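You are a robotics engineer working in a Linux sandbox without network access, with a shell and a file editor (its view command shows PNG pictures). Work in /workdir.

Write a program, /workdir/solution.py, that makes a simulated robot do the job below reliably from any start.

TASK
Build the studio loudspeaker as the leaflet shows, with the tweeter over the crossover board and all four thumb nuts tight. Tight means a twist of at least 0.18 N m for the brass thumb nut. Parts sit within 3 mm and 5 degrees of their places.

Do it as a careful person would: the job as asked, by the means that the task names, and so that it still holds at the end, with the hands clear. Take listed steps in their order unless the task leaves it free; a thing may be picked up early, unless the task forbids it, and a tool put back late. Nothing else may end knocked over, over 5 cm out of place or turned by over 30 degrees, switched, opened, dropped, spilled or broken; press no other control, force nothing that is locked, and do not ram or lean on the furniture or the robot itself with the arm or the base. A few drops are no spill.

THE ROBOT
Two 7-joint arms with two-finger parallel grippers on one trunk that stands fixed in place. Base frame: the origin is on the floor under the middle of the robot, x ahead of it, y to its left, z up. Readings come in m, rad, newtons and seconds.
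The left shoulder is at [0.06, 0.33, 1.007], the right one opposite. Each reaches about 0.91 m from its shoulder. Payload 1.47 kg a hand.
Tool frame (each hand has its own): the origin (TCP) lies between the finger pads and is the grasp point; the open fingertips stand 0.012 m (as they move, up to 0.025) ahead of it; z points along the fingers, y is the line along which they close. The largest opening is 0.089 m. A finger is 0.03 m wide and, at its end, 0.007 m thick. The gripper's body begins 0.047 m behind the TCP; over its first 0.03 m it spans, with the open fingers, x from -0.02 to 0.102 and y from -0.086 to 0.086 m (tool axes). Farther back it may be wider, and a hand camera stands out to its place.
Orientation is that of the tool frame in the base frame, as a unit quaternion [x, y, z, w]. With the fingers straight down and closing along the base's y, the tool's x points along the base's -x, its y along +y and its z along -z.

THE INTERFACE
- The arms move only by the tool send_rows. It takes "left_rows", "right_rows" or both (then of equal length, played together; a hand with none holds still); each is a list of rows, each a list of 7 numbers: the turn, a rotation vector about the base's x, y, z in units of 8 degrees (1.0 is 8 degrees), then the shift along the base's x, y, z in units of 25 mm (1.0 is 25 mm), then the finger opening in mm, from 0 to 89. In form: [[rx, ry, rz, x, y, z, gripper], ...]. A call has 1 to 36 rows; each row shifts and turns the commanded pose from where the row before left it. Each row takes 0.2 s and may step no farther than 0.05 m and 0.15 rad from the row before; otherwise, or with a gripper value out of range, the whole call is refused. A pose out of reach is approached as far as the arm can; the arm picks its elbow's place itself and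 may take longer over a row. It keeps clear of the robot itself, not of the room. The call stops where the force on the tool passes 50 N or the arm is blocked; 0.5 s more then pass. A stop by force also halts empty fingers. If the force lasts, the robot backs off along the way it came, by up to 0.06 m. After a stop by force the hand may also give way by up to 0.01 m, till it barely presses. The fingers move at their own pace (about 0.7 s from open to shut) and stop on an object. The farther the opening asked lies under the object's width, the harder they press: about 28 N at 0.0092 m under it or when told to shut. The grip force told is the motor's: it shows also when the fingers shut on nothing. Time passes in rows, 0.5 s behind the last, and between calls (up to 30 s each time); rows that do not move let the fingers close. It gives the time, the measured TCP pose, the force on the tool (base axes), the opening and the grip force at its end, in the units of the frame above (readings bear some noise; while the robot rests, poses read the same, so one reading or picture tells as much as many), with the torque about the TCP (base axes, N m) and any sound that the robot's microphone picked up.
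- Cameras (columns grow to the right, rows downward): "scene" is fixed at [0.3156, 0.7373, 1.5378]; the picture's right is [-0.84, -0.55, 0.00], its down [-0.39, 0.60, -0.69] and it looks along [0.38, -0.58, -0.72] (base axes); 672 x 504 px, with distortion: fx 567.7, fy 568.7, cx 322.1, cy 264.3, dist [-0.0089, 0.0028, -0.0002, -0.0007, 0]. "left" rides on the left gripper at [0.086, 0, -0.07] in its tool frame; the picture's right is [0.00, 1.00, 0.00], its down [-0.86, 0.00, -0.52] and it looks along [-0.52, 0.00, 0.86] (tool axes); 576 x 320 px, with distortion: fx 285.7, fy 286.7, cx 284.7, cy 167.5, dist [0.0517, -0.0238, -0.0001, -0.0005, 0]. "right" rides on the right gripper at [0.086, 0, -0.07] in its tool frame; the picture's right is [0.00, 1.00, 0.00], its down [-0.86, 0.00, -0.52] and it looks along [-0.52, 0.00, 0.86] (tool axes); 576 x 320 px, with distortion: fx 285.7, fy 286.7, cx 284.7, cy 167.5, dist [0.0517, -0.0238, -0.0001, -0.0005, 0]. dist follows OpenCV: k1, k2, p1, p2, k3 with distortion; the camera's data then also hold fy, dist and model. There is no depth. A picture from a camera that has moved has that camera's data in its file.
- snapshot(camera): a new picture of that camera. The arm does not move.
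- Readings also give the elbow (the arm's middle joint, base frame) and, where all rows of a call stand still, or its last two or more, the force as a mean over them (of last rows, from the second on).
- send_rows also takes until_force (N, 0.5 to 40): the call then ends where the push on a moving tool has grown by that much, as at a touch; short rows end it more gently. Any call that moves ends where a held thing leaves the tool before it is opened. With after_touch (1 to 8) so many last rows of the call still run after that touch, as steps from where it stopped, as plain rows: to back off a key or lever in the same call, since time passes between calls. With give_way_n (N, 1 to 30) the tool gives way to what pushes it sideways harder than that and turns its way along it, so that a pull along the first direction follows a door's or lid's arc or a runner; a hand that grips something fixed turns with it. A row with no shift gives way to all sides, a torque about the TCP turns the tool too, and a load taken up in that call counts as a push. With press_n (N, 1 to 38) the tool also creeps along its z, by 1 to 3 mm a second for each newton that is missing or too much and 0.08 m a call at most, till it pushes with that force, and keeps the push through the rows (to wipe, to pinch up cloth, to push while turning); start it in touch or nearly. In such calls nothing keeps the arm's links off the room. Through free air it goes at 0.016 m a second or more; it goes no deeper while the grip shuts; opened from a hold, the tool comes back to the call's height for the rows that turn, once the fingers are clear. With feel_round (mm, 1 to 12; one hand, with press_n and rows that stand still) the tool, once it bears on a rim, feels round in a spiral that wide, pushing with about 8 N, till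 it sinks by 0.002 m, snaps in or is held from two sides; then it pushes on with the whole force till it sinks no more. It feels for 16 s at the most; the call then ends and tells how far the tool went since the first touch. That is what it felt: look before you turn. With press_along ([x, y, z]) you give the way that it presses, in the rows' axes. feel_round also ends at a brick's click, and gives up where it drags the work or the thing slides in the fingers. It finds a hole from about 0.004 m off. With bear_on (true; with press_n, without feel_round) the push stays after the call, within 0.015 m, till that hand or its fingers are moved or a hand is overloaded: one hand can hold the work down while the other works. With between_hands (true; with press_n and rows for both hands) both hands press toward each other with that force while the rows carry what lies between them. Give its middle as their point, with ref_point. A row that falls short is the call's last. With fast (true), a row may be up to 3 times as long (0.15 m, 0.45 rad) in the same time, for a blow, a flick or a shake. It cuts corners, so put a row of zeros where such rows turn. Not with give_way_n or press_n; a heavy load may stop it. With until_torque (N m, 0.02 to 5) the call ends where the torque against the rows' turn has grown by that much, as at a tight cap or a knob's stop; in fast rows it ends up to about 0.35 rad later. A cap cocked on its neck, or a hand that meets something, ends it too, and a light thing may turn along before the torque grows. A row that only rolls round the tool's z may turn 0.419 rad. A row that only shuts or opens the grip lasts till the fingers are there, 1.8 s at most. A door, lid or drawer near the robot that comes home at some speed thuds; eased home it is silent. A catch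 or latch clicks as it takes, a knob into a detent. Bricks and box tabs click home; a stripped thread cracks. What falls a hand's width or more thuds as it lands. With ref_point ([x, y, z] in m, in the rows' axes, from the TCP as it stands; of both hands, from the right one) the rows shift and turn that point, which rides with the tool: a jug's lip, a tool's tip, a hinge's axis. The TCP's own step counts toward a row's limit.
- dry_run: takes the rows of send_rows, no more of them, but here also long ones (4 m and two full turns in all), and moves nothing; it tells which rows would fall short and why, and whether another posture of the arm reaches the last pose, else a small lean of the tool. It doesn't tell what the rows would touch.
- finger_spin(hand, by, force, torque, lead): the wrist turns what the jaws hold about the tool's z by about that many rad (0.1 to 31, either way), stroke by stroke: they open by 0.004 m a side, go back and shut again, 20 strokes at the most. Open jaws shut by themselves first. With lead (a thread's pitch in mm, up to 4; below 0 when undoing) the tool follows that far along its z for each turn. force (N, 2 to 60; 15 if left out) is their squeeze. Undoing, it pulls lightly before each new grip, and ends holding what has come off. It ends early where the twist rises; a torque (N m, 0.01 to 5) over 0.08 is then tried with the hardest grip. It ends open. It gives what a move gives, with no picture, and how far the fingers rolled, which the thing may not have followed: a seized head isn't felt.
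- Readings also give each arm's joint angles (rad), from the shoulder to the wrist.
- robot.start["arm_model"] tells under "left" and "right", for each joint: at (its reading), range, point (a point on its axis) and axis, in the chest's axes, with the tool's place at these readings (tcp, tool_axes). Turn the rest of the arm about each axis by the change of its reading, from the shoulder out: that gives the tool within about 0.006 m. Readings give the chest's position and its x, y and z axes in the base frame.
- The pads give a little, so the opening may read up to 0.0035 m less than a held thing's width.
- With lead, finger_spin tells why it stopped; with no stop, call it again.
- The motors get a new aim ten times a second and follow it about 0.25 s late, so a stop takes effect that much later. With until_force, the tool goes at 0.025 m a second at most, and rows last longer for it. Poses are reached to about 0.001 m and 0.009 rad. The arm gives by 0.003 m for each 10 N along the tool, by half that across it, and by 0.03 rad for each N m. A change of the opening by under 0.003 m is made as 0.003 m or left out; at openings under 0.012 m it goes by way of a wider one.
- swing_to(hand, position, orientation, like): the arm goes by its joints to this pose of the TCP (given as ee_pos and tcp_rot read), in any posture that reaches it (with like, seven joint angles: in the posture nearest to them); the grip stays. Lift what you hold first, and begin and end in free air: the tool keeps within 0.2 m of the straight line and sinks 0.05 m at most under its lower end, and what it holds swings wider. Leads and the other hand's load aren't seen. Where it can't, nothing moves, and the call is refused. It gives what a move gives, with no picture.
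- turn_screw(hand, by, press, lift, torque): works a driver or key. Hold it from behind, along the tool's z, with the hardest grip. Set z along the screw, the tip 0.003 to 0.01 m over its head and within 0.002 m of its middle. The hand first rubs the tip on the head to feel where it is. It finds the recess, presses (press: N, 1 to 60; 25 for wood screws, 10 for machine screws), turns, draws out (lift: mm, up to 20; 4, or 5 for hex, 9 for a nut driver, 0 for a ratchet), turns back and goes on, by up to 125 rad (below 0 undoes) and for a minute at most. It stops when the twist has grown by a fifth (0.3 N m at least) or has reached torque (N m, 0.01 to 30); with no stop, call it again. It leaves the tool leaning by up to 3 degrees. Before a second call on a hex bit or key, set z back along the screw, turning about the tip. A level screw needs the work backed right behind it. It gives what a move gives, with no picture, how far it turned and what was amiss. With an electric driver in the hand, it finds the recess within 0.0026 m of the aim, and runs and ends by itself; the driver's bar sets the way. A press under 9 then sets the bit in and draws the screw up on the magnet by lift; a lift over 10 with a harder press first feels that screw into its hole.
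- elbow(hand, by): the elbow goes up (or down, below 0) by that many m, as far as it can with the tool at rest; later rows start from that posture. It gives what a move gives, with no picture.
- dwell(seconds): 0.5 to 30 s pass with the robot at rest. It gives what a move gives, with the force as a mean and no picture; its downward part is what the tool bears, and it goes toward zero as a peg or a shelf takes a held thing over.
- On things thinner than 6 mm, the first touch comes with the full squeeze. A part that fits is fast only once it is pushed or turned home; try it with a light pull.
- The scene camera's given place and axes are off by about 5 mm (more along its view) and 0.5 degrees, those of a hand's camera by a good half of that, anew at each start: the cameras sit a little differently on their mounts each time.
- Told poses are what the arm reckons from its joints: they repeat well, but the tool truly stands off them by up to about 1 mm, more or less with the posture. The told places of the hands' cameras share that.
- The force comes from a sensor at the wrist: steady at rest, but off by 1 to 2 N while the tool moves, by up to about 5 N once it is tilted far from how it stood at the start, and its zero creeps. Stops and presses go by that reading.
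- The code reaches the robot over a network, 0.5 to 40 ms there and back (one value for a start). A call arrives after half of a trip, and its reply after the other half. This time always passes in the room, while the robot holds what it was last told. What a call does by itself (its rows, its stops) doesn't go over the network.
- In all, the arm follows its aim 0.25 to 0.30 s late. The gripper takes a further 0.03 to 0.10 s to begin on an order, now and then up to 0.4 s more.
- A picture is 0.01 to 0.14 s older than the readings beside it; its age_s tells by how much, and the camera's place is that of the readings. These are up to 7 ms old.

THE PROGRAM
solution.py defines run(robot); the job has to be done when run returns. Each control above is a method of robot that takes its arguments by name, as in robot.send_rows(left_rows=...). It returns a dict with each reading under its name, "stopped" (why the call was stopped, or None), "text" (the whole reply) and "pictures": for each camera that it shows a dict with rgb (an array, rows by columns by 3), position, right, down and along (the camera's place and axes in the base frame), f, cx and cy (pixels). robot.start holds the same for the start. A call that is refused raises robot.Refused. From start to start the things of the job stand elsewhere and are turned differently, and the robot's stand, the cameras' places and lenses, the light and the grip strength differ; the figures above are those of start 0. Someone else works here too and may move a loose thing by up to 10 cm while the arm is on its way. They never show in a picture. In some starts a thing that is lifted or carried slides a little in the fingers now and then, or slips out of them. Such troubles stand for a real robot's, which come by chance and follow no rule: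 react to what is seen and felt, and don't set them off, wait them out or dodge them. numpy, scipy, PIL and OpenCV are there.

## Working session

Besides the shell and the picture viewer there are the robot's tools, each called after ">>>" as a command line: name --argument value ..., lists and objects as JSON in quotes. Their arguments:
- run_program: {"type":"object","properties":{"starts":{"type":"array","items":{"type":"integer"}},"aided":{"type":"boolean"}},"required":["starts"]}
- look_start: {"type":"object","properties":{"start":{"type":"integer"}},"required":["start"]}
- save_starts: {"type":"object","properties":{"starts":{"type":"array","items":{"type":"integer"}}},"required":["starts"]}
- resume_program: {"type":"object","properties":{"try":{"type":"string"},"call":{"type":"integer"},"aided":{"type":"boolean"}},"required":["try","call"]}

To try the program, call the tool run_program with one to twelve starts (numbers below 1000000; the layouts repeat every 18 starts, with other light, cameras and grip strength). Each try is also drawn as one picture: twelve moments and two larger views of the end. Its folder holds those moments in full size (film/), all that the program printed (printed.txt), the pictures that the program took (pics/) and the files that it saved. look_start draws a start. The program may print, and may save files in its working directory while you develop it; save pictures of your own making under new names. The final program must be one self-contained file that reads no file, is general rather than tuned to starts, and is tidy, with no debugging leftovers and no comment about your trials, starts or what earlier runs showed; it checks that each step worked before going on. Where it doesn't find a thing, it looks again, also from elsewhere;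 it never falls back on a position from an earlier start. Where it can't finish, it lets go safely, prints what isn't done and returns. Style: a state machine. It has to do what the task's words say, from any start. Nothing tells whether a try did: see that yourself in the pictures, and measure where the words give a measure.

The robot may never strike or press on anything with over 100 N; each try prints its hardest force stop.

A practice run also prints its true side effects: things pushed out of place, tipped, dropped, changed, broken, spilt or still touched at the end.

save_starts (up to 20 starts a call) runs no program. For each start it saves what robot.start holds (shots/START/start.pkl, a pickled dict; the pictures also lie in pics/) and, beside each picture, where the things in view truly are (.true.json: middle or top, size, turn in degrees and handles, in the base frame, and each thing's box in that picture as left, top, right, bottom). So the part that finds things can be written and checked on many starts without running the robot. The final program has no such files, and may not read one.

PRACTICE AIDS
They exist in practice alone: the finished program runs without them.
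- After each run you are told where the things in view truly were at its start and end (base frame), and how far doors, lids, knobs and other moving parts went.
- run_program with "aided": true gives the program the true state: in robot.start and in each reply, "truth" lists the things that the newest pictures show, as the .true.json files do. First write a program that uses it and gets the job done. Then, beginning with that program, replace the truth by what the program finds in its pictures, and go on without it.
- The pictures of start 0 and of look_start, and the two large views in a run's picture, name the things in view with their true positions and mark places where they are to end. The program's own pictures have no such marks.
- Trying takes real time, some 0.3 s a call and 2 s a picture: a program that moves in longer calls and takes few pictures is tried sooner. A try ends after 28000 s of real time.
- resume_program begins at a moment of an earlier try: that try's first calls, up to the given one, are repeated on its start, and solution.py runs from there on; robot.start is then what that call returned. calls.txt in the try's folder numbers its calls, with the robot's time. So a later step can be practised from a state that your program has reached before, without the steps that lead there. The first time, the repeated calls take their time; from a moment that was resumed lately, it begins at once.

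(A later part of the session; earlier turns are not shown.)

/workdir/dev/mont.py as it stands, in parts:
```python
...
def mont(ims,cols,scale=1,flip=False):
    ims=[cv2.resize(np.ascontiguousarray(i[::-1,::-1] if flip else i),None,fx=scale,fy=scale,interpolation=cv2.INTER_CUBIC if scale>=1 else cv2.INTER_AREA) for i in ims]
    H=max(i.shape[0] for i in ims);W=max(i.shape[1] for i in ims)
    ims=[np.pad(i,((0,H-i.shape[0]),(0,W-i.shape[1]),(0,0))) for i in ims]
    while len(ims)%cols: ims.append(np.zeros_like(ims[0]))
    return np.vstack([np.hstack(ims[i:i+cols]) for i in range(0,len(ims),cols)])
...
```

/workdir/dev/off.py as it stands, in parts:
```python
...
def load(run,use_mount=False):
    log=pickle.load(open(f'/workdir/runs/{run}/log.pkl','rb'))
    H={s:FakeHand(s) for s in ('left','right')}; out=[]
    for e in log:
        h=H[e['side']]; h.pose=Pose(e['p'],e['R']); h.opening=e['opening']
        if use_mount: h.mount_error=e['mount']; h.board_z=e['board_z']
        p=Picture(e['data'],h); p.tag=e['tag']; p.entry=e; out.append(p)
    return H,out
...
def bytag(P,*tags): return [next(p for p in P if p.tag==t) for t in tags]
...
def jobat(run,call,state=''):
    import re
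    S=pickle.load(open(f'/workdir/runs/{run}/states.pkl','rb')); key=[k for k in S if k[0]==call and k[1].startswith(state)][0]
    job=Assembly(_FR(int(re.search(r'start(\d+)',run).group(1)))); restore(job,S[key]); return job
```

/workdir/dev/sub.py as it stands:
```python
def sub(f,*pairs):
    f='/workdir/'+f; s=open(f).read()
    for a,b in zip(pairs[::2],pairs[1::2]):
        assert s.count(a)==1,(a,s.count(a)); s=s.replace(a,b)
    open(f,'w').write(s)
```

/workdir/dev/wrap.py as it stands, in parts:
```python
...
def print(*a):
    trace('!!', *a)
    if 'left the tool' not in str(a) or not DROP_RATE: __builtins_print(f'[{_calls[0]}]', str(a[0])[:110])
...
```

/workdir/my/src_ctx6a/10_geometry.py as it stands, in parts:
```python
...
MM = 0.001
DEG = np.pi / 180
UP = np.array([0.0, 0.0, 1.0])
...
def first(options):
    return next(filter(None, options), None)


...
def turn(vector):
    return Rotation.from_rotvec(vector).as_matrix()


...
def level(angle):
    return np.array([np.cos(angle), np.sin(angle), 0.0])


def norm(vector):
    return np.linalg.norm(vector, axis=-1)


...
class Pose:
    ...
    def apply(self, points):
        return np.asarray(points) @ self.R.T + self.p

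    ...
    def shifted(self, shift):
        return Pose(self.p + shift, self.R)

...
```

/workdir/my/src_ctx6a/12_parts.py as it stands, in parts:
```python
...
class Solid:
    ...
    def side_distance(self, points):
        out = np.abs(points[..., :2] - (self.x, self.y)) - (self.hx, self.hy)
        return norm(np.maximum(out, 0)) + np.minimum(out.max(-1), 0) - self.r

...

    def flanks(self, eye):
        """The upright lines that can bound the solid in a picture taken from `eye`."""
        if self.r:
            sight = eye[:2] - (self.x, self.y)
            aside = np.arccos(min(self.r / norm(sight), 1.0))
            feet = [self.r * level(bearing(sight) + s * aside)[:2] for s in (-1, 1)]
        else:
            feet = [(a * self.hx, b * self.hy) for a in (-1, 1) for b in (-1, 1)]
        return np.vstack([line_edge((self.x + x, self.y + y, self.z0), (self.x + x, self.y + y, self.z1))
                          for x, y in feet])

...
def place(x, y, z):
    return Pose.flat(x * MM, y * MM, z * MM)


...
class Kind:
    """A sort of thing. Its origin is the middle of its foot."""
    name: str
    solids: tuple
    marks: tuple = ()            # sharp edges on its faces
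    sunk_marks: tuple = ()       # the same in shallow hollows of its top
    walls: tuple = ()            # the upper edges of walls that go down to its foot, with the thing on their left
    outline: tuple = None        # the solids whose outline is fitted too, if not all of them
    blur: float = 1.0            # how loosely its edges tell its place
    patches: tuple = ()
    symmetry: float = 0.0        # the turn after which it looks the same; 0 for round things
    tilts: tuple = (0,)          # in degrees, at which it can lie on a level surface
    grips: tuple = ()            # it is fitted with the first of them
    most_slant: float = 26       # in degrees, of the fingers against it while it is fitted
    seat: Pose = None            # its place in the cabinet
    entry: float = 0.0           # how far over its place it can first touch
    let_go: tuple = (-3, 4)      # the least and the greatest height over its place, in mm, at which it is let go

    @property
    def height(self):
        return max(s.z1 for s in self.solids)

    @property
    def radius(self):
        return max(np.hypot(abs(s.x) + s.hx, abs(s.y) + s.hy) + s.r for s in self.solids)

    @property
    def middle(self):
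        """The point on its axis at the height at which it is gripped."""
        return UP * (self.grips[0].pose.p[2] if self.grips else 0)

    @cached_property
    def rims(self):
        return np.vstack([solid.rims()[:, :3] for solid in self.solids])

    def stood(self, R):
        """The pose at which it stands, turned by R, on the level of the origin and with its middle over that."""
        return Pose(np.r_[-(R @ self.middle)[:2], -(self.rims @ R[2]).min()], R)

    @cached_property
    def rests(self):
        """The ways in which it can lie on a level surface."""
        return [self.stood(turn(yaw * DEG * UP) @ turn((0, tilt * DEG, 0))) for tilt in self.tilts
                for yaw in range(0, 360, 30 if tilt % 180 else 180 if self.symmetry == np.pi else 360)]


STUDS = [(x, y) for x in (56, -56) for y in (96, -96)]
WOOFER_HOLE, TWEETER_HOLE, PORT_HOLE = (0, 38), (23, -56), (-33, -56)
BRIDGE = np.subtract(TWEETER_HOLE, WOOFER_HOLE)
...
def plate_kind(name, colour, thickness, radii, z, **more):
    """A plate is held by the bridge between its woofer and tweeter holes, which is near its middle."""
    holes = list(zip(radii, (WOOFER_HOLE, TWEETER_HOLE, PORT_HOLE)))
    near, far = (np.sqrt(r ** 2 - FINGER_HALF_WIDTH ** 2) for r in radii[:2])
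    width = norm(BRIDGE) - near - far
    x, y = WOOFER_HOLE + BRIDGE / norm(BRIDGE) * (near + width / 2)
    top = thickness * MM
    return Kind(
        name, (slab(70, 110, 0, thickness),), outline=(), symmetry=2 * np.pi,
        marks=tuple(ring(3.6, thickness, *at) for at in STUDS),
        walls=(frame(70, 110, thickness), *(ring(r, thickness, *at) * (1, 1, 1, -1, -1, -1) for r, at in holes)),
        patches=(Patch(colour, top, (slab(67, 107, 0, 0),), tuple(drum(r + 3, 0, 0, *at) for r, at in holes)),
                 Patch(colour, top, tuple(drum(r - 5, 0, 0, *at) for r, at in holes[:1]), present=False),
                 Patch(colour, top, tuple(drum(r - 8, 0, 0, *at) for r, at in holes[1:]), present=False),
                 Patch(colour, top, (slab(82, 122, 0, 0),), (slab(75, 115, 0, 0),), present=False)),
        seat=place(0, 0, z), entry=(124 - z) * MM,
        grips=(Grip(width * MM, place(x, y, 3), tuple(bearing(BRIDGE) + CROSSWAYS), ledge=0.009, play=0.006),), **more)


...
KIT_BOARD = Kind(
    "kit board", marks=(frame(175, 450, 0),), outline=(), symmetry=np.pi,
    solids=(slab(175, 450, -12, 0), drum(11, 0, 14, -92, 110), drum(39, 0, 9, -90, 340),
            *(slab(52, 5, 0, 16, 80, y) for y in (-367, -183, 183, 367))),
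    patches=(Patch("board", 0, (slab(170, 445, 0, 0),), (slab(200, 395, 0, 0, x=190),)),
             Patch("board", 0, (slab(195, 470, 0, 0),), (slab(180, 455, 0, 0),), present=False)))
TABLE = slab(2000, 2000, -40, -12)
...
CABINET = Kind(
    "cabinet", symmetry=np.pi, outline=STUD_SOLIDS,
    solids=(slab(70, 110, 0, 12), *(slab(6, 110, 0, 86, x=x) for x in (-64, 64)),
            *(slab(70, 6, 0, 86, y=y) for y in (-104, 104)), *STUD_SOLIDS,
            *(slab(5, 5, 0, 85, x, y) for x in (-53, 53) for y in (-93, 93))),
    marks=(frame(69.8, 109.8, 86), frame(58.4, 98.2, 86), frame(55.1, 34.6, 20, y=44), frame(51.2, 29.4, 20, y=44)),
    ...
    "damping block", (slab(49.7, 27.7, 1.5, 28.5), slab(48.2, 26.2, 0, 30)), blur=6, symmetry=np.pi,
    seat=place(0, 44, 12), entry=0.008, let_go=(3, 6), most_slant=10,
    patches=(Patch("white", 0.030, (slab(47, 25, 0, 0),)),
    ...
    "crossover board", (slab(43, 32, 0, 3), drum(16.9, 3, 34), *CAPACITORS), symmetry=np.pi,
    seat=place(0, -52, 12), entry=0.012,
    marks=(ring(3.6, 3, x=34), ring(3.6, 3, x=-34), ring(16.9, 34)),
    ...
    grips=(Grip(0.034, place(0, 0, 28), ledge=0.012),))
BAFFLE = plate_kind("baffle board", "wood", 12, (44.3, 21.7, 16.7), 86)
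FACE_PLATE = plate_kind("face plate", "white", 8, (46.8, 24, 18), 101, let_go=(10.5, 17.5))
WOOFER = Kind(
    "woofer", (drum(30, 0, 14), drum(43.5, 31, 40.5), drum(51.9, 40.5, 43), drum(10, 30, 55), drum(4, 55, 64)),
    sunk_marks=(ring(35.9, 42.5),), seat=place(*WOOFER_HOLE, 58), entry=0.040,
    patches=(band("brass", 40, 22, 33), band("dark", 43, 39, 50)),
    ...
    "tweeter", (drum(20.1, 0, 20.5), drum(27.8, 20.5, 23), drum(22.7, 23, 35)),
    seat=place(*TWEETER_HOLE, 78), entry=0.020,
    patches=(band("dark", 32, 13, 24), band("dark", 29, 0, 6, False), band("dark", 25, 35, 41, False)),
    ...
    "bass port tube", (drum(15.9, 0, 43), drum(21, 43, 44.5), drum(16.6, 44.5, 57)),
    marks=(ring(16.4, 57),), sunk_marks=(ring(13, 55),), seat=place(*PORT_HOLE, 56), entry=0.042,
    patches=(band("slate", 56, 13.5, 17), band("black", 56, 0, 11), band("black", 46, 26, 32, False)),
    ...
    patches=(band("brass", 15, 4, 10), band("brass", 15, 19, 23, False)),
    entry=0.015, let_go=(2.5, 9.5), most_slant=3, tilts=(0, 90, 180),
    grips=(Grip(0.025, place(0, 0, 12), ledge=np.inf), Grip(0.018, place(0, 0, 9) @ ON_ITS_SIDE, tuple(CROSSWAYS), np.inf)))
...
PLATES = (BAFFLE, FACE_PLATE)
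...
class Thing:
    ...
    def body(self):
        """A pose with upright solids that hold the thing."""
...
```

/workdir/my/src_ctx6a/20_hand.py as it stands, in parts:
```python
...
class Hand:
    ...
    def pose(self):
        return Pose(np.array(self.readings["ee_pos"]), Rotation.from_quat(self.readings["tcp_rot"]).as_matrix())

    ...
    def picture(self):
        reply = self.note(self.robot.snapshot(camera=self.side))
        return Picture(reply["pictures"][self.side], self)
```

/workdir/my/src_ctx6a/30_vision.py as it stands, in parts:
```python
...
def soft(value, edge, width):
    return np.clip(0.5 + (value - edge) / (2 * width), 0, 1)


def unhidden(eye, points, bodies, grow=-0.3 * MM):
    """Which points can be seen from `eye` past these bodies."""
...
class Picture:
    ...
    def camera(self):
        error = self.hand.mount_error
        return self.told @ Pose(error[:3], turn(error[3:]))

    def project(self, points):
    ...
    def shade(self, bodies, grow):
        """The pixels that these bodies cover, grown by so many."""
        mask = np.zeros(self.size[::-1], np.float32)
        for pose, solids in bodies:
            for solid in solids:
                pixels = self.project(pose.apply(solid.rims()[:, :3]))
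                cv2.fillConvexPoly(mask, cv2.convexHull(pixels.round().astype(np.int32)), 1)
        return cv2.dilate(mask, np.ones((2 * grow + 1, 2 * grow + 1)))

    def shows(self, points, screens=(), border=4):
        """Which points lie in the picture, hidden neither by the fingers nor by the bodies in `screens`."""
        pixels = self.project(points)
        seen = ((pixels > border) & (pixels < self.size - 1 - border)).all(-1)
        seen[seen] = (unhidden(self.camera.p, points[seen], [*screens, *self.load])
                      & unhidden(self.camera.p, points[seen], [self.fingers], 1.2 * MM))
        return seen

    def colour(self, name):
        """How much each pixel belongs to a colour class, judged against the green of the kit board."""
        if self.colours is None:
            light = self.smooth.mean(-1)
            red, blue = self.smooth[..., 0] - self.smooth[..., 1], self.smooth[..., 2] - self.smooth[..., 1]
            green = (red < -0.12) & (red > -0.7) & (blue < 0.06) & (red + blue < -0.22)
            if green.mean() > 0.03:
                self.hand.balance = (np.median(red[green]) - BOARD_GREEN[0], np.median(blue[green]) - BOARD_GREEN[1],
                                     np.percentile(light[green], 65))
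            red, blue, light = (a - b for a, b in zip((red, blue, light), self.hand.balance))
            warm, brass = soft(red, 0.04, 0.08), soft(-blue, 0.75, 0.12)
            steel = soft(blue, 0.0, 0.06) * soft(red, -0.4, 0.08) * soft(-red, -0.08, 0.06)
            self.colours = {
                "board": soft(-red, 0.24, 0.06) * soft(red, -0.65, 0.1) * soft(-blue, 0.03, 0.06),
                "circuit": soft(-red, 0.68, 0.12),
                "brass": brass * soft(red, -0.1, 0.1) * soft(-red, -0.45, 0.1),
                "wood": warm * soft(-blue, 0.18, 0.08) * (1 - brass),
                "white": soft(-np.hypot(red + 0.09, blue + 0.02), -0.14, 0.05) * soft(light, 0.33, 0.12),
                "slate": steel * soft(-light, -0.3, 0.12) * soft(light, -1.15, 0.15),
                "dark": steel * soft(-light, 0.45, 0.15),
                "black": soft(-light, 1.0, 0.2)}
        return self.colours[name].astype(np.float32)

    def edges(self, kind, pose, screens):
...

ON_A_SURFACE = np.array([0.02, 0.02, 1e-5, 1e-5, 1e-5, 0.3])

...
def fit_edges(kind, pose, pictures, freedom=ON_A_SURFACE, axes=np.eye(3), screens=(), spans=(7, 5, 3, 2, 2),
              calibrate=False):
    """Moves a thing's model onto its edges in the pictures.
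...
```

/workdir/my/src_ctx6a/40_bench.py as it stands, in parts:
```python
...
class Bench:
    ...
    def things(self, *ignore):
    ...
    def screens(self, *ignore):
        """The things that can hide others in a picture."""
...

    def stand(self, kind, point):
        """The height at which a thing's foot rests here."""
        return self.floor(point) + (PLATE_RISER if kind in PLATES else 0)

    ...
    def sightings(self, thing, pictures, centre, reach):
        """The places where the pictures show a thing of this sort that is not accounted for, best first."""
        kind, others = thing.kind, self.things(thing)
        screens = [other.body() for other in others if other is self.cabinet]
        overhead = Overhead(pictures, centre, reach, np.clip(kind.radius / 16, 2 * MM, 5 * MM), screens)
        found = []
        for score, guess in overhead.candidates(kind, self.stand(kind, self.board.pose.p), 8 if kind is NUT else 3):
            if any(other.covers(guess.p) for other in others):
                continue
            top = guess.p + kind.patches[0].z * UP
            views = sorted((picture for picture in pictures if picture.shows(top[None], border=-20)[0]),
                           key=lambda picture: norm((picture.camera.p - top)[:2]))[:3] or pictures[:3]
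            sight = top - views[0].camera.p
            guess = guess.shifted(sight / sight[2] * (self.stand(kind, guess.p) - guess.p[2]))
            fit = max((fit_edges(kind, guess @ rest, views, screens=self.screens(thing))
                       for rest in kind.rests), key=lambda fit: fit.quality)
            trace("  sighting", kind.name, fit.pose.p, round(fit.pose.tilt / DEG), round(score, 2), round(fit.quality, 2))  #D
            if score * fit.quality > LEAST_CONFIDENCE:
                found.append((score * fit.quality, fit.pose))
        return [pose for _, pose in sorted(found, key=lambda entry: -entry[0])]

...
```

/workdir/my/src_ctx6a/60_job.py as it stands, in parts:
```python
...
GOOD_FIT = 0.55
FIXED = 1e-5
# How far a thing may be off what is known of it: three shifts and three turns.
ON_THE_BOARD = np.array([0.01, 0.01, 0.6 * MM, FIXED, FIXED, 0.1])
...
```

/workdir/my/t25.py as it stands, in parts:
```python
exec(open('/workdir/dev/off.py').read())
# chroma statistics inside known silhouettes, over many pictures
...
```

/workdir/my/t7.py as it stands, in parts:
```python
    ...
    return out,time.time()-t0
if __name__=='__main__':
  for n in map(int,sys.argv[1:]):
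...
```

```bash
cd /workdir && cat > /tmp/e1.py <<'EOF'
exec(open('/workdir/dev/sub.py').read())
sub('src/12_parts.py',
"    patches: tuple = ()\n","    patches: tuple = ()\n    colours: tuple = ()\n",
'''    @cached_property
    def rims(self):
        return np.vstack([solid.rims()[:, :3] for solid in self.solids])

    def stood(self, R):
        """The pose at which it stands, turned by R, on the level of the origin and with its middle over that."""
        return Pose(np.r_[-(R @ self.middle)[:2], -(self.rims @ R[2]).min()], R)

    @cached_property
    def rests(self):
        """The ways in which it can lie on a level surface."""
        return [self.stood(turn(yaw * DEG * UP) @ turn((0, tilt * DEG, 0))) for tilt in self.tilts
                for yaw in range(0, 360, 30 if tilt % 180 else 180 if self.symmetry == np.pi else 360)]
''','''    @property
    def centre(self):
        return UP * self.height / 2

    @cached_property
    def rims(self):
        return np.vstack([solid.rims()[:, :3] for solid in self.solids])

    @cached_property
    def hulls(self):
        """Sets of points whose convex hulls make up its silhouette."""
        return [solid.corners() for solid in self.solids]

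    def stood(self, R):
        """The pose at which it stands, turned by R, on the level of the origin and with its centre over that."""
        return Pose(np.r_[-(R @ self.centre)[:2], -(self.rims @ R[2]).min()], R)

    @cached_property
    def rests(self):
        """The turns at which it can lie on a level surface."""
        return [turn(yaw * UP) @ turn((0, tilt * DEG, 0)) for tilt in self.tilts
                for yaw in np.arange(0, 2 * np.pi if tilt % 180 else self.symmetry or 0.1, 15 * DEG)]

    @cached_property
    def leanings(self):
        """Turns spread evenly over all those at which it can lean on other things."""
        tilts = np.arange(0, self.most_tilt + 1, 18 if self.most_tilt > 60 else 10) * DEG
        ways = [tilt * level(way) for tilt in tilts for way in np.linspace(0, 2 * np.pi, 1 + int(18 * np.sin(tilt)), False)]
        return [turn(way) @ turn(yaw * UP) for way in ways for yaw in np.arange(0, self.symmetry or 0.1, 20 * DEG)]
''',
"    grips: tuple = ()  ","    most_tilt: float = 180\n    grips: tuple = ()  ",
'''    def flanks(self, eye):''','''    def corners(self):
        angles = np.arange(20) * 18 * DEG
        feet = (self.r * np.stack([np.cos(angles), np.sin(angles)], 1) if self.r
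                else np.array(list(product((-self.hx, self.hx), (-self.hy, self.hy)))))
        return np.array([(self.x + x, self.y + y, z) for x, y in feet for z in (self.z0, self.z1)])

    def flanks(self, eye):''',
"outline=(), symmetry=2 * np.pi,","outline=(), symmetry=2 * np.pi, most_tilt=50,",
"let_go=(3, 6), most_slant=10,","let_go=(3, 6), most_slant=10, most_tilt=90, colours=(\"grey\",),",
"seat=place(0, -52, 12), entry=0.012,","seat=place(0, -52, 12), entry=0.012, colours=(\"circuit\", \"brass\", \"copper\", \"steel\"),",
"(44.3, 21.7, 16.7), 86)","(44.3, 21.7, 16.7), 86, colours=(\"tan\",))",
"let_go=(10.5, 17.5))","let_go=(10.5, 17.5), colours=(\"grey\",))",
"seat=place(*WOOFER_HOLE, 58), entry=0.040,","seat=place(*WOOFER_HOLE, 58), entry=0.040, colours=(\"steel\", \"brass\"),",
"seat=place(*TWEETER_HOLE, 78), entry=0.020,","seat=place(*TWEETER_HOLE, 78), entry=0.020, colours=(\"steel\",),",
"seat=place(*PORT_HOLE, 56), entry=0.042,","seat=place(*PORT_HOLE, 56), entry=0.042, colours=(\"steel\",),",
"entry=0.015, let_go=(2.5, 9.5),","colours=(\"brass\",), entry=0.015, let_go=(2.5, 9.5),",
)
sub('src/30_vision.py',
'''                "black": soft(-light, 1.0, 0.2)}
        return self.colours[name].astype(np.float32)
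''','''                "black": soft(-light, 1.0, 0.2),
                "steel": np.maximum(steel * soft(-light, 0.1, 0.12), soft(-light, 1.7, 0.2)),
                "grey": soft(-np.hypot(red + 0.09, blue + 0.03), -0.08, 0.025),
                "tan": soft(-np.hypot(red - 0.18, blue + 0.45), -0.08, 0.03) * soft(light, -0.4, 0.2),
                "copper": soft(red, 0.5, 0.06)}
        return self.colours[name].astype(np.float32)

    def evidence(self, kind, lookalikes):
        """For each pixel 1 if it has a colour of this sort of thing, -1 if not, and 0 where that tells nothing."""
        share = np.max([self.colour(name) for name in kind.colours], 0)
        return self.free * (2 * share - 1) * (1 - self.shade(lookalikes, 1) * (share > 0.2))
''',
'''ON_A_SURFACE = ''','''class Window:
    """A picture's evidence for a sort of thing round a point, laid on a plane that faces the camera."""
    HALF = 40

    def __init__(self, picture, evidence, kind, point, screens):
        sight, size = point - picture.camera.p, norm(kind.rims - kind.centre).max()
        self.kind, self.cell = kind, size / 18 / norm(sight)
        self.eye = Pose(picture.camera.p, Rotation.align_vectors([sight], [UP])[0].as_matrix())
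        steps = np.arange(-self.HALF, self.HALF + 1) * self.cell
        points = self.eye.apply(np.dstack(np.meshgrid(steps, steps, [1.0])) * (norm(sight) - size))
        self.evidence = cv2.remap(evidence, picture.project(points).astype(np.float32), None, cv2.INTER_LINEAR)
        self.evidence *= unhidden(self.eye.p, points.reshape(-1, 3), screens).reshape(points.shape[:2])

    def cells(self, points):
        local = self.eye.local(points)
        return (local[..., :2] / local[..., 2:] / self.cell + self.HALF).astype(np.float32)

    def stencil(self, pose):
        """Weights for the evidence: above zero within the thing's silhouette, below zero round it."""
        def covered(points):
            corners = (16 * cv2.convexHull(self.cells(pose.apply(points)))).round().astype(np.int32)
            return cv2.fillConvexPoly(np.zeros(self.evidence.shape, np.uint8), corners, 1, shift=4)

        inside = np.max([covered(hull) for hull in self.kind.hulls], 0)
        for hole in self.kind.walls[1:]:
            inside &= ~(covered(hole[:, :3]) & covered(hole[:, :3] * (1, 1, 0)))
        inside = cv2.GaussianBlur(inside.astype(np.float32), (0, 0), 0.7)
        near = cv2.dilate(inside, cv2.getStructuringElement(cv2.MORPH_ELLIPSE, (11, 11)))
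        return 2 * inside - near


def likeness(windows, pose):
    """How well the thing's silhouette at this pose agrees with what is seen, 1 at best."""
    products = [window.stencil(pose) * np.stack([window.evidence, np.ones_like(window.evidence)]) for window in windows]
    seen, whole = np.abs(products).sum((0, 2, 3))
    return np.sum(products, (0, 2, 3))[0] / (0.85 * seen + 0.15 * whole + 1e-6)


ON_A_SURFACE = ''')
EOF
python3 /tmp/e1.py; grep -n "stood\|\.rests\|\.middle" src/*.py | wc -l; grep -n "stood\|\.rests" src/*.py my/t7.py
```

```text
16
src/12_parts.py:180:    def stood(self, R):
src/40_bench.py:125:                       for rest in kind.rests), key=lambda fit: fit.quality)
src/50_plan.py:173:    """The poses in which the held thing can be stood on a spot at this tilt."""
src/50_plan.py:184:                pose = kind.stood(turn(yaw * UP) @ R).shifted(spot)
my/t7.py:13:            if t['tilt']>45: th.pose=NUT.stood(turn(yaw*DEG*UP)@turn((0,t['tilt']*DEG,0))).shifted(np.r_[th.pose.p[:2],b.floor(th.pose.p)])
```

```bash
cd /workdir && cat > src/45_finder.py <<'EOF'


# --------------------------------------------------------------- finding a part

LEANING = np.array([3 * MM, 3 * MM, 3 * MM, 0.15, 0.15, 0.15])
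LYING = np.array([3 * MM, 3 * MM, FIXED, FIXED, FIXED, 0.15])


@dataclass
class Sighting:
    pose: Pose
    likeness: float
    quality: float
    lying: bool

    @property
    def confidence(self):
        return self.likeness * np.sqrt(self.quality) + 0.04 * self.lying


class Finder:
    """Finds a part in pictures by its colours, its silhouette and its edges, however it lies."""

    def __init__(self, bench, thing, pictures):
        self.bench, self.thing, self.kind, self.pictures = bench, thing, thing.kind, pictures
        self.screens = bench.screens(thing)
        lookalikes = [other.body() for other in bench.things(thing) if set(other.kind.colours) & set(self.kind.colours)]
        self.evidence = {picture: picture.evidence(self.kind, lookalikes) for picture in pictures}

    def suspects(self, centre, reach, heights):
        """Points at which the pictures agree on a blob of the part's colours and size, the clearest first."""
        kind, peaks = self.kind, []
        grid = np.dstack(np.meshgrid(*[np.arange(c - r, c + r, kind.radius / 5) for c, r in zip(centre, reach)], [0.0]))
        ground = self.bench.surface(grid, self.thing) + min(kind.height, kind.radius) / 2
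        for height in heights:
            points, votes = grid + (ground + height)[..., None] * UP, []
            for picture, evidence in self.evidence.items():
                vote = cv2.remap(evidence, picture.project(points).astype(np.float32), None, cv2.INTER_LINEAR)
                vote[vote != 0] *= unhidden(picture.camera.p, points[vote != 0], self.screens)
                votes.append(vote)
            share = np.maximum(votes, 0).sum(0) / (np.abs(votes).sum(0) + 0.3)
            blob = cv2.GaussianBlur(share, (0, 0), 2.5) - cv2.GaussianBlur(share, (0, 0), 7)
            top = (blob == cv2.dilate(blob, np.ones((7, 7)))) & (blob > 0.1)
            peaks += zip(blob[top], points[top])
        chosen = []
        for _, point in sorted(peaks, key=lambda peak: -peak[0]):
            if all(norm(point - other) > kind.radius for other in chosen):
                chosen.append(point)
        return chosen

    def windows(self, point):
        near = sorted((picture for picture in self.pictures if picture.shows(point[None], border=-20, fingers=False)[0]),
                      key=lambda picture: norm(picture.camera.p - point))[:4]
        return {picture: Window(picture, self.evidence[picture], self.kind, point, self.screens) for picture in near}

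    def guesses(self, windows, point, turns, lying):
        """For each turn the pose near the point at which the silhouette agrees best, the best first."""
        kind, found = self.kind, []
        steps = np.linspace(-0.7, 0.7, 19) * norm(kind.rims - kind.centre).max()
        centres = point + np.dstack(np.meshgrid(steps, steps, [0.0] if lying else steps)).reshape(3, -1).T if False else \
            point + np.stack(np.meshgrid(steps, steps, [0.0] if lying else steps), -1).reshape(19, -1, 3)
        ground = self.bench.surface(centres, self.thing)
        cells = [window.cells(centres) for window in windows]
        for R in turns:
            least = ground - ((kind.rims - kind.centre) @ R[2]).min()
            if lying:
                centres[..., 2] = least
                cells = [window.cells(centres) for window in windows]
            pose, score, weight = Pose(point - R @ kind.centre, R), 0, 0
            for window, at in zip(windows, cells):
                stencil = window.stencil(pose)
                agreement = cv2.filter2D(window.evidence, -1, stencil, borderType=cv2.BORDER_CONSTANT)
                score, weight = score + cv2.remap(agreement, at, None, cv2.INTER_LINEAR), weight + np.abs(stencil).sum()
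            score = score / weight * (centres[..., 2] > least - 4 * MM)
            found.append((score.max(), pose.shifted(centres.reshape(-1, 3)[score.argmax()] - point)))
        return [pose for _, pose in sorted(found, key=lambda entry: -entry[0])]

    def sighting(self, point, may_lean):
        """The likeliest pose of the part near a point."""
        kind, windows, found = self.kind, self.windows(point), []
        pictures, windows = list(windows), list(windows.values())
        for lying in (True, False)[:1 + may_lean] if windows else ():
            for guess in self.guesses(windows, point, kind.rests if lying else kind.leanings, lying)[:4]:
                fit = fit_edges(kind, guess, pictures, LYING if lying else LEANING, screens=self.screens)
                found.append(Sighting(fit.pose, likeness(windows, fit.pose), fit.quality, lying))
        self.all = found  #D
        return max(found, key=lambda sighting: sighting.confidence, default=None)
EOF
python3 - <<'EOF'
exec(open('/workdir/dev/sub.py').read())
sub('src/45_finder.py',"""point + np.dstack(np.meshgrid(steps, steps, [0.0] if lying else steps)).reshape(3, -1).T if False else \\
            point + np.stack""","point + np.stack")
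sub('src/30_vision.py','''    def shows(self, points, screens=(), border=4):
        """Which points lie in the picture, hidden neither by the fingers nor by the bodies in `screens`."""
        pixels = self.project(points)
        seen = ((pixels > border) & (pixels < self.size - 1 - border)).all(-1)
''','''    def frames(self, points, border):
        pixels = self.project(points)
        return ((pixels > border) & (pixels < self.size - 1 - border)).all(-1)

    def shows(self, points, screens=()):
        """Which points lie in the picture, hidden neither by the fingers nor by the bodies in `screens`."""
        seen = self.frames(points, 4)
''',"ON_A_SURFACE = np.array([0.02, 0.02, 1e-5, 1e-5, 1e-5, 0.3])","FIXED = 1e-5\nON_A_SURFACE = np.array([0.02, 0.02, FIXED, FIXED, FIXED, 0.3])")
sub('src/60_job.py',"FIXED = 1e-5\n","")
sub('src/45_finder.py',"picture.shows(point[None], border=-20, fingers=False)[0]","picture.frames(point, -10)")
sub('src/40_bench.py','''    def stand(self, kind, point):''','''    def surface(self, points, *ignore):
        """The height of what a part would lie on there: the table, the board, the cabinet's floor or a plate."""
        height = np.full(points.shape[:-1], self.board.pose.p[2] + TABLE.z1)
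        for thing in (self.board, *self.things(*ignore)):
            if thing.kind in (KIT_BOARD, CABINET, *PLATES) and thing.pose.tilt < 5 * DEG:
                slab = thing.kind.solids[0]
                over = slab.side_distance(thing.pose.local(points)) < 4 * MM
                height[over] = np.maximum(height[over], thing.pose.p[2] + slab.z1)
        return height

    def stand(self, kind, point):''',"picture.shows(top[None], border=-20)[0]","picture.frames(top, -20)")
EOF
cat > my/t26.py <<'EOF'
exec(open('/workdir/dev/off.py').read())
# finder on all logged drops
def cases(runs):
  for run in runs:
    L=pickle.load(open(f'runs/{run}/log.pkl','rb'))
    if not any('drop' in e for e in L): continue
    H,P=load(run,True); St=pickle.load(open(f'runs/{run}/states.pkl','rb'))
    for h in H.values(): h.mount_error=[p for p in P if p.hand is h][-1].entry['mount']
    for p in P[:6]: p.colour('wood')
    for p in P:
        if 'drop' not in p.entry: continue
        name,point,tags=p.entry['drop']; pics=bytag(P,*tags)
        k=max((k for k in St if k[0]<tags[0]),key=lambda k:(k[0],k[1]=='SEARCH')); b=jobat(run,*k).bench
        th=next((t for t in b.parts if t.kind.name==name and not t.pose),None) or min((t for t in b.parts if t.kind.name==name),key=lambda t:norm(t.pose.p-point))
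        th.pose=None; mid=th.kind.centre
        seen=[t for q in pics for t in q.entry['truth'] or [] if name in t['name'] and not any(o.kind is th.kind and norm(o.pose.apply(mid)-t['centre'])<.012 for o in b.things())]
        yield run,p.tag,b,th,pics,point,min(seen,key=lambda t:norm((t['centre']-point)[:2])) if seen else None
if __name__=='__main__':
  for run,tag,b,th,pics,point,t in cases([r[5:] for a in sys.argv[1:] for r in sorted(glob.glob('runs/'+a))]):
    t0=time.time(); f=Finder(b,th,pics); S=f.suspects(point,(.18,.18),(0,.04,.08))[:3]
    out=sorted(filter(None,(f.sighting(s,True) for s in S)),key=lambda s:-s.confidence)
    d=lambda s:f'[c{s.confidence:.2f} l{s.likeness:.2f} q{s.quality:.2f} {"L" if s.lying else "F"} t{s.pose.tilt/DEG:.0f} e{norm(s.pose.apply(th.kind.centre)-t["centre"])/MM if t else -1:.1f}]'
    print(run[2:].replace('start',''),tag,th.kind.name[:6],'t',t and t['tilt'],' '.join(map(d,out)),f'{time.time()-t0:.0f}s',flush=True)
EOF
python3 my/t26.py '023_*' '024_start[05]' > my/o1.txt 2>&1 & python3 my/t26.py '024_start[49]' '024_start1?' > my/o2.txt 2>&1; wait; cat my/o1.txt my/o2.txt
```

```text
3_21 119 thumb  t 0 [c0.86 l0.91 q0.81 L t0 e0.6] [c0.59 l0.87 q0.41 L t90 e4.4] [c0.05 l0.08 q0.03 L t90 e65.8] 5s
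3_21 142 thumb  t 0 [c0.82 l0.91 q0.75 L t0 e1.2] [c0.61 l0.89 q0.41 L t90 e3.7] [c0.05 l0.05 q0.06 L t90 e67.3] 5s
3_21 461 thumb  t 0 [c0.83 l0.87 q0.90 F t2 e0.7] [c0.65 l0.86 q0.50 L t90 e4.8] [c0.11 l0.17 q0.17 L t90 e18.2] 5s
3_24 276 face p t 0 [c0.85 l0.92 q0.86 F t0 e0.9] [c0.07 l0.21 q0.12 F t21 e99.8] 8s
3_24 417 thumb  t 0 [c0.83 l0.82 q0.93 L t0 e1.4] [c0.64 l0.81 q0.56 L t90 e5.0] [c0.64 l0.80 q0.57 L t90 e5.0] 4s
3_26 365 thumb  t 0 [c0.75 l0.80 q0.88 F t3 e0.9] [c0.57 l0.80 q0.44 L t90 e4.5] [c0.04 l0.12 q0.00 L t90 e68.9] 4s
3_26 386 thumb  t 0 [c0.68 l0.89 q0.51 L t90 e4.3] [c0.04 l0.17 q0.00 L t90 e61.1] [c0.04 l0.16 q0.00 L t90 e60.9] 4s
4_0 86 bass p t 0 [c0.69 l0.78 q0.70 L t0 e1.0] [c0.69 l0.77 q0.71 L t0 e1.0] [c0.23 l0.38 q0.37 F t123 e181.0] 4s
4_5 126 dampin t 90 [c0.34 l0.42 q0.49 L t0 e232.9] [c0.27 l0.60 q0.21 F t38 e234.8] [c0.25 l0.39 q0.28 L t0 e177.0] 5s
4_5 160 thumb  t 0 [c0.56 l0.79 q0.43 L t90 e4.0] [c0.56 l0.78 q0.44 L t90 e4.3] [c0.51 l0.77 q0.37 L t90 e4.3] 4s
4_5 185 thumb  t 0 [c0.50 l0.70 q0.43 L t90 e4.1] [c0.48 l0.68 q0.42 L t90 e4.7] [c0.31 l0.48 q0.33 L t90 e7.5] 4s
4_4 74 dampin t 52 [c0.59 l0.73 q0.66 F t52 e3.1] [c0.31 l0.49 q0.40 F t90 e284.4] [c0.30 l0.48 q0.41 F t40 e196.5] 8s
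4_4 97 dampin t 0 [c0.68 l0.83 q0.67 F t1 e1.2] [c0.29 l0.44 q0.31 L t0 e220.3] [c0.24 l0.46 q0.28 F t34 e141.9] 9s
4_4 111 dampin t 0 [c0.74 l0.84 q0.78 F t0 e1.9] [c0.32 l0.55 q0.35 F t90 e252.5] [c0.30 l0.45 q0.33 L t0 e218.8] 8s
4_4 125 dampin t 0 [c0.73 l0.83 q0.78 F t1 e1.8] [c0.34 l0.47 q0.41 L t0 e283.3] [c0.30 l0.45 q0.44 F t33 e192.8] 8s
4_4 147 dampin t 0 [c0.77 l0.83 q0.86 F t1 e1.9] [c0.34 l0.56 q0.36 F t89 e247.7] [c0.30 l0.45 q0.33 L t0 e219.5] 8s
4_4 172 dampin t 6 [c0.66 l0.81 q0.66 F t18 e5.0] [c0.29 l0.49 q0.35 F t37 e194.4] [c0.27 l0.42 q0.30 L t0 e276.2] 8s
4_4 217 dampin t 6 [c0.27 l0.48 q0.32 F t89 e232.0] [c0.27 l0.47 q0.24 L t0 e280.2] [c0.27 l0.41 q0.44 F t48 e22.9] 7s
4_4 243 dampin t 6 [c0.54 l0.73 q0.47 L t0 e6.7] [c0.41 l0.54 q0.57 F t89 e157.5] [c0.40 l0.55 q0.53 F t90 e227.4] 5s
4_4 295 bass p t 83 [c0.64 l0.70 q0.73 L t83 e1.2] [c0.47 l0.74 q0.41 F t98 e246.7] [c0.27 l0.38 q0.52 F t91 e223.0] 2s
4_9 108 thumb  t 0 [c0.49 l0.69 q0.42 L t90 e3.8] [c0.48 l0.67 q0.42 L t90 e4.4] [c0.04 l0.04 q0.00 L t90 e55.8] 4s
4_9 131 thumb  t 0 [c0.62 l0.89 q0.43 L t90 e4.2] [c0.60 l0.91 q0.38 L t90 e3.8] [c0.07 l0.12 q0.06 L t90 e36.9] 4s
4_9 170 crosso t 119 [c0.48 l0.72 q0.43 F t120 e7.5] [c0.24 l0.45 q0.29 F t128 e170.9] [c0.21 l0.28 q0.37 L t0 e178.4] 12s
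4_11 54 bass p t 0 [c0.69 l0.77 q0.70 L t0 e1.1] [c0.66 l0.76 q0.67 L t0 e1.1] [c0.18 l0.35 q0.26 F t161 e143.8] 4s
4_11 97 thumb  t 0 [c0.84 l0.85 q0.90 L t0 e0.8] [c0.08 l0.16 q0.08 L t90 e67.8] [c0.03 l0.08 q0.17 F t88 e64.8] 5s
4_11 158 bass p t 0 [c0.71 l0.80 q0.70 L t0 e1.3] [c0.70 l0.79 q0.71 L t0 e1.3] [c0.26 l0.51 q0.19 L t83 e153.2] 4s
4_11 180 bass p t 0 [c0.72 l0.81 q0.70 L t0 e1.3] [c0.70 l0.79 q0.70 L t0 e1.3] [c0.25 l0.53 q0.16 L t180 e145.8] 4s
4_11 255 dampin t 0 [c0.77 l0.83 q0.76 L t0 e0.5] [c0.43 l0.61 q0.51 F t36 e231.4] [c0.35 l0.45 q0.46 L t0 e239.9] 6s
4_13 54 bass p t 0 [c0.74 l0.80 q0.78 L t0 e0.9] [c0.73 l0.78 q0.79 L t0 e0.9] [c0.32 l0.38 q0.53 L t0 e181.1] 4s
4_13 77 thumb  t 180 [c0.63 l0.82 q0.59 F t91 e3.2] [c0.13 l0.11 q0.65 L t90 e44.0] [c0.09 l0.16 q0.34 F t126 e38.2] 5s
4_13 133 thumb  t 180 [c0.79 l0.84 q0.79 L t180 e0.4] [c0.33 l0.45 q0.43 L t90 e10.0] [c0.19 l0.24 q0.37 L t90 e12.2] 5s
4_13 157 dampin t 0 [c0.96 l0.95 q0.94 L t0 e0.6] [c0.35 l0.56 q0.39 F t73 e221.3] [c0.20 l0.43 q0.22 F t72 e176.6] 7s
4_13 182 dampin t 0 [c0.95 l0.94 q0.93 L t0 e0.5] [c0.27 l0.39 q0.49 F t36 e192.8] [c0.24 l0.37 q0.42 F t73 e167.6] 7s
4_13 215 dampin t 0 [c0.94 l0.94 q0.93 L t0 e0.8] [c0.62 l0.78 q0.54 L t0 e197.7] [c0.28 l0.52 q0.29 F t36 e143.5] 7s
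4_13 242 dampin t 0 [c0.87 l0.88 q0.88 L t0 e2.3] [c0.43 l0.59 q0.54 F t36 e258.9] [c0.31 l0.45 q0.47 F t38 e193.2] 6s
4_13 268 dampin t 0 [c0.85 l0.88 q0.86 L t0 e1.4] [c0.78 l0.80 q0.85 L t0 e1.0] [c0.35 l0.55 q0.41 F t68 e229.4] 8s
```

```bash
cd /workdir && cat > my/t27.py <<'EOF'
import sys
exec(open('/workdir/my/t26.py').read().split("if __name__")[0])
ims=[]
for a in sys.argv[1:]:
    run,tg=a.split(':')
    for r,tag,b,th,pics,point,t in cases([run]):
        if tag!=int(tg): continue
        f=Finder(b,th,pics)
        for p in pics:
            e=f.evidence[p]; im=(255*(bgr(p)/255)**.6*.6).astype(np.float32); im[...,2]+=110*e.clip(0); im[...,0]+=90*(np.abs(e)<.05)
            ims.append(cv2.resize(im.clip(0,255).astype(np.uint8),None,fx=.7,fy=.7))
cv2.imwrite('my/a.png',mont(ims,4))
EOF
python3 my/t27.py 024_start5:126 024_start4:217 024_start9:170 024_start4:295
```

```text
(no output)
```

View /workdir/my/a.png

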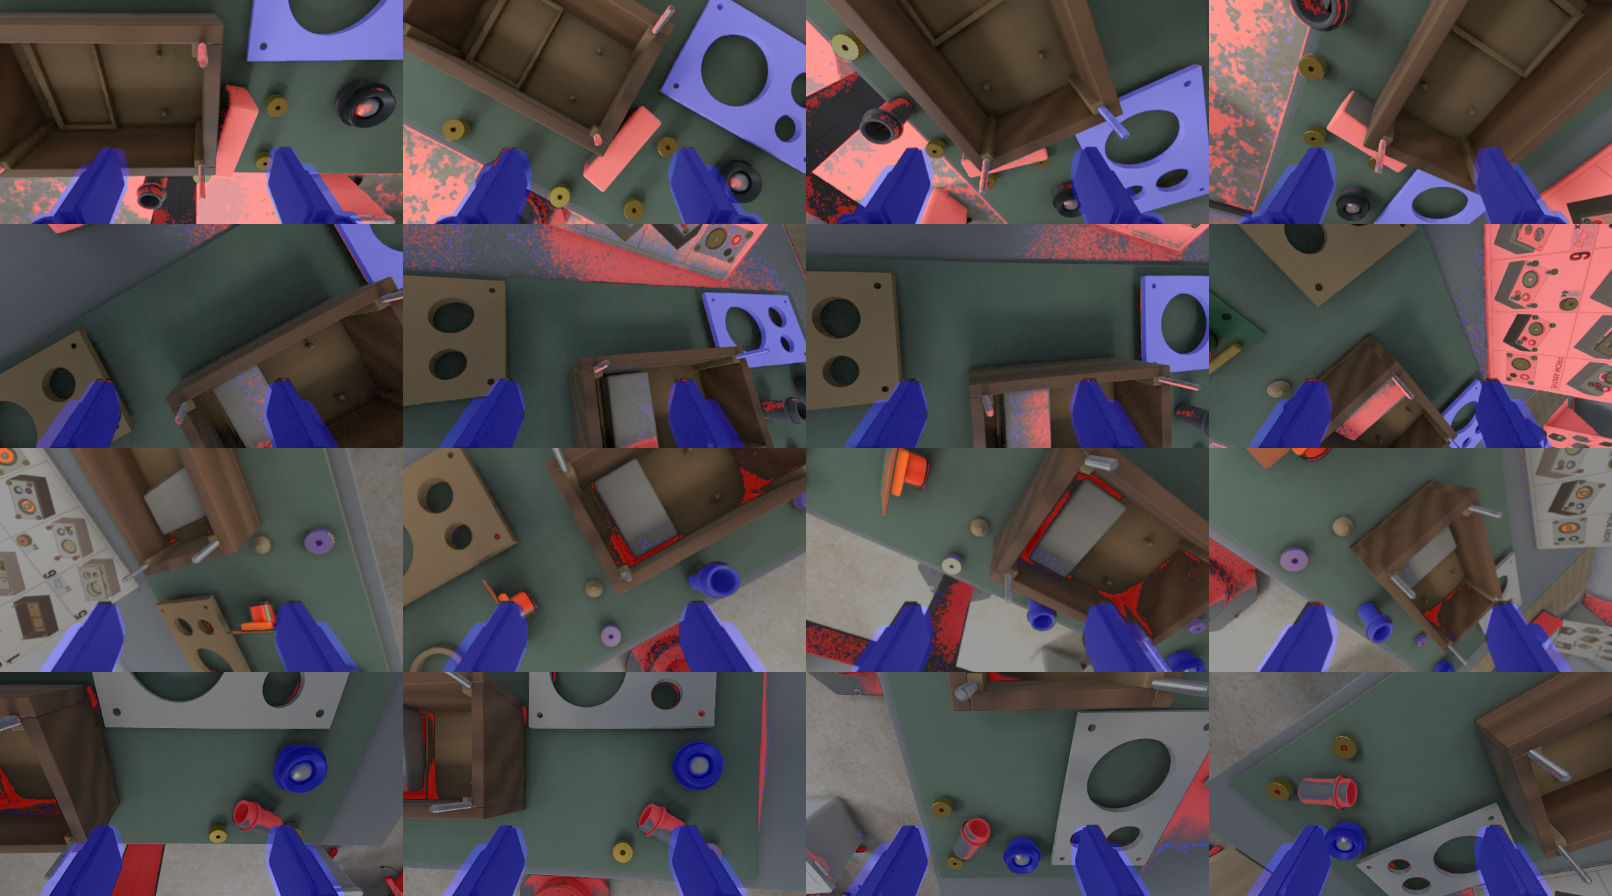

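```bash
cd /workdir && cat > /tmp/e1.py <<'EOF'
exec(open('/workdir/dev/sub.py').read())
sub('src/30_vision.py',
'''                "steel": np.maximum(steel * soft(-light, 0.1, 0.12), soft(-light, 1.7, 0.2)),
                "grey": soft(-np.hypot(red + 0.09, blue + 0.03), -0.08, 0.025),
''','''                "steel": np.maximum(steel * soft(-light, -0.5, 0.1), soft(-light, 1.7, 0.2) * soft(blue, -0.2, 0.1)),
                "grey": soft(-np.hypot(red + blue + 0.1, 0.5 * (red - blue - 0.02)), -0.11, 0.025),
                "pale": soft(light, -0.45, 0.1) * soft(blue, -0.3, 0.1),
''',
'''    def evidence(self, kind, lookalikes):''','''    def evidence(self, kind, lookalikes, board):''',
'''        return self.free * (2 * share - 1) * (1 - self.shade(lookalikes, 1) * (share > 0.2))
''','''        doubtful = np.maximum(self.shade(lookalikes, 1), self.colour("pale") * (1 - self.shade(board, 0)))
        return self.free * (2 * share - 1) * (1 - doubtful * (share > 0.2))
''',
'''                pixels = self.project(pose.apply(solid.rims()[:, :3]))
''','''                pixels = self.project(pose.apply(solid.rims()[:, :3]))
''')
sub('src/45_finder.py',
"        self.evidence = {picture: picture.evidence(self.kind, lookalikes) for picture in pictures}",
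"""        board = [(bench.board.pose, KIT_BOARD.solids[:1]), *(bench.screens() if bench.cabinet.pose else ())]
        self.evidence = {picture: picture.evidence(self.kind, lookalikes, board) for picture in pictures}""",
'''        return [pose for _, pose in sorted(found, key=lambda entry: -entry[0])]
''','''        distinct = []
        for _, pose in sorted(found, key=lambda entry: -entry[0]):
            axes = [2, 0] if kind.symmetry else [2]
            if all((pose.R * other.R).sum(0)[axes].min() < np.cos(40 * DEG) for other in distinct) and len(distinct) < 5:
                distinct.append(pose)
        return distinct
''',"kind.leanings, lying)[:4]:","kind.leanings, lying):")
EOF
python3 /tmp/e1.py; sed -i 's/\[:3\]$/[:2]/' my/t26.py; python3 my/t26.py '023_*' '024_start[05]' '024_start9' > my/o1.txt 2>&1 & python3 my/t26.py '024_start4' '024_start1?' > my/o2.txt 2>&1; wait; cat my/o1.txt my/o2.txt
```

```text
3_21 119 thumb  t 0 [c0.87 l0.91 q0.92 F t3 e1.4] [c0.63 l0.89 q0.45 L t90 e3.7] 5s
3_21 142 thumb  t 0 [c0.85 l0.91 q0.88 F t3 e1.6] [c0.62 l0.90 q0.42 L t90 e3.8] 4s
3_21 461 thumb  t 0 [c0.83 l0.87 q0.90 F t2 e0.7] [c0.10 l0.16 q0.16 L t90 e19.1] 4s
3_24 276 face p t 0 [c0.82 l0.89 q0.86 F t0 e0.9] 7s
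3_24 417 thumb  t 0 [c0.83 l0.82 q0.93 L t0 e1.4] [c0.64 l0.80 q0.57 L t90 e5.0] 4s
3_26 365 thumb  t 0 [c0.79 l0.79 q0.88 L t0 e0.5] [c0.04 l0.12 q0.00 L t90 e68.9] 4s
3_26 386 thumb  t 0 [c0.87 l0.88 q0.88 L t0 e0.5] [c0.04 l0.17 q0.00 L t90 e61.1] 4s
4_0 86 bass p t 0 [c0.73 l0.83 q0.70 L t0 e1.0] [c0.72 l0.82 q0.70 L t0 e1.0] 4s
4_5 126 dampin t 90 [c0.72 l0.78 q0.83 F t89 e1.1] [c0.16 l0.36 q0.21 F t89 e157.4] 6s
4_5 160 thumb  t 0 [c0.56 l0.75 q0.49 L t90 e4.6] [c0.56 l0.78 q0.44 L t90 e4.0] 4s
4_5 185 thumb  t 0 [c0.50 l0.70 q0.43 L t90 e4.1] [c0.48 l0.65 q0.47 L t90 e4.2] 4s
4_9 108 thumb  t 0 [c0.49 l0.68 q0.52 F t54 e3.6] [c0.04 l0.09 q0.25 F t84 e87.9] 4s
4_9 131 thumb  t 0 [c0.62 l0.88 q0.44 L t90 e4.9] [c0.61 l0.88 q0.42 L t90 e3.3] 4s
4_9 170 crosso t 119 [c0.34 l0.57 q0.36 F t36 e168.7] [c0.15 l0.21 q0.27 L t0 e173.0] 8s
4_4 74 dampin t 52 [c0.82 l0.91 q0.81 F t52 e2.3] 4s
4_4 97 dampin t 0 [c0.66 l0.91 q0.52 F t8 e1.5] [c0.49 l0.78 q0.33 L t0 e12.0] 9s
4_4 111 dampin t 0 [c0.83 l0.92 q0.80 F t1 e2.5] [c0.48 l0.82 q0.28 L t0 e10.3] 9s
4_4 125 dampin t 0 [c0.82 l0.92 q0.80 F t0 e2.3] [c0.46 l0.82 q0.26 L t0 e10.3] 9s
4_4 147 dampin t 0 [c0.62 l0.90 q0.49 F t13 e4.9] [c0.51 l0.83 q0.32 L t0 e10.5] 9s
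4_4 172 dampin t 6 [c0.64 l0.87 q0.54 F t32 e9.6] [c0.46 l0.73 q0.33 L t0 e9.6] 8s
4_4 217 dampin t 6 [c0.57 l0.74 q0.60 F t10 e13.3] [c0.41 l0.68 q0.36 F t48 e34.1] 8s
4_4 243 dampin t 6 [c0.65 l0.87 q0.50 L t0 e6.7] [c0.37 l0.54 q0.46 F t91 e205.2] 6s
4_4 295 bass p t 83 [c0.86 l0.96 q0.73 L t83 e1.2] [c0.86 l0.96 q0.73 L t83 e1.4] 4s
4_11 54 bass p t 0 [c0.80 l0.91 q0.69 L t0 e1.1] [c0.80 l0.91 q0.69 L t0 e1.1] 4s
4_11 97 thumb  t 0 [c0.84 l0.85 q0.90 L t0 e0.8] [c0.04 l-0.03 q0.01 L t90 e49.6] 4s
4_11 158 bass p t 0 [c0.78 l0.89 q0.70 L t0 e1.3] [c0.78 l0.88 q0.71 L t0 e1.3] 4s
4_11 180 bass p t 0 [c0.79 l0.89 q0.70 L t0 e1.3] [c0.78 l0.88 q0.70 L t0 e1.3] 4s
4_11 255 dampin t 0 [c0.82 l0.89 q0.76 L t0 e0.6] [c0.41 l0.54 q0.59 F t57 e199.8] 5s
4_13 54 bass p t 0 [c0.85 l0.92 q0.78 L t0 e0.9] [c0.85 l0.92 q0.79 L t0 e0.9] 4s
4_13 77 thumb  t 180 [c0.63 l0.82 q0.59 F t91 e3.2] [c0.38 l0.38 q0.80 L t90 e27.4] 4s
4_13 133 thumb  t 180 [c0.79 l0.84 q0.79 L t180 e0.4] [c0.33 l0.43 q0.43 L t90 e10.1] 4s
4_13 157 dampin t 0 [c0.92 l0.91 q0.93 L t0 e0.6] [c0.59 l0.73 q0.56 L t0 e14.7] 8s
4_13 182 dampin t 0 [c0.92 l0.92 q0.93 L t0 e0.5] [c0.23 l0.32 q0.35 L t0 e94.9] 8s
4_13 215 dampin t 0 [c0.95 l0.94 q0.94 L t0 e0.7] [c0.23 l0.35 q0.44 F t20 e264.6] 5s
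4_13 242 dampin t 0 [c0.91 l0.93 q0.88 L t0 e2.3] [c0.23 l0.35 q0.30 L t0 e158.2] 7s
4_13 268 dampin t 0 [c0.89 l0.93 q0.84 L t0 e1.4] [c0.25 l0.39 q0.28 L t0 e142.5] 8s
```

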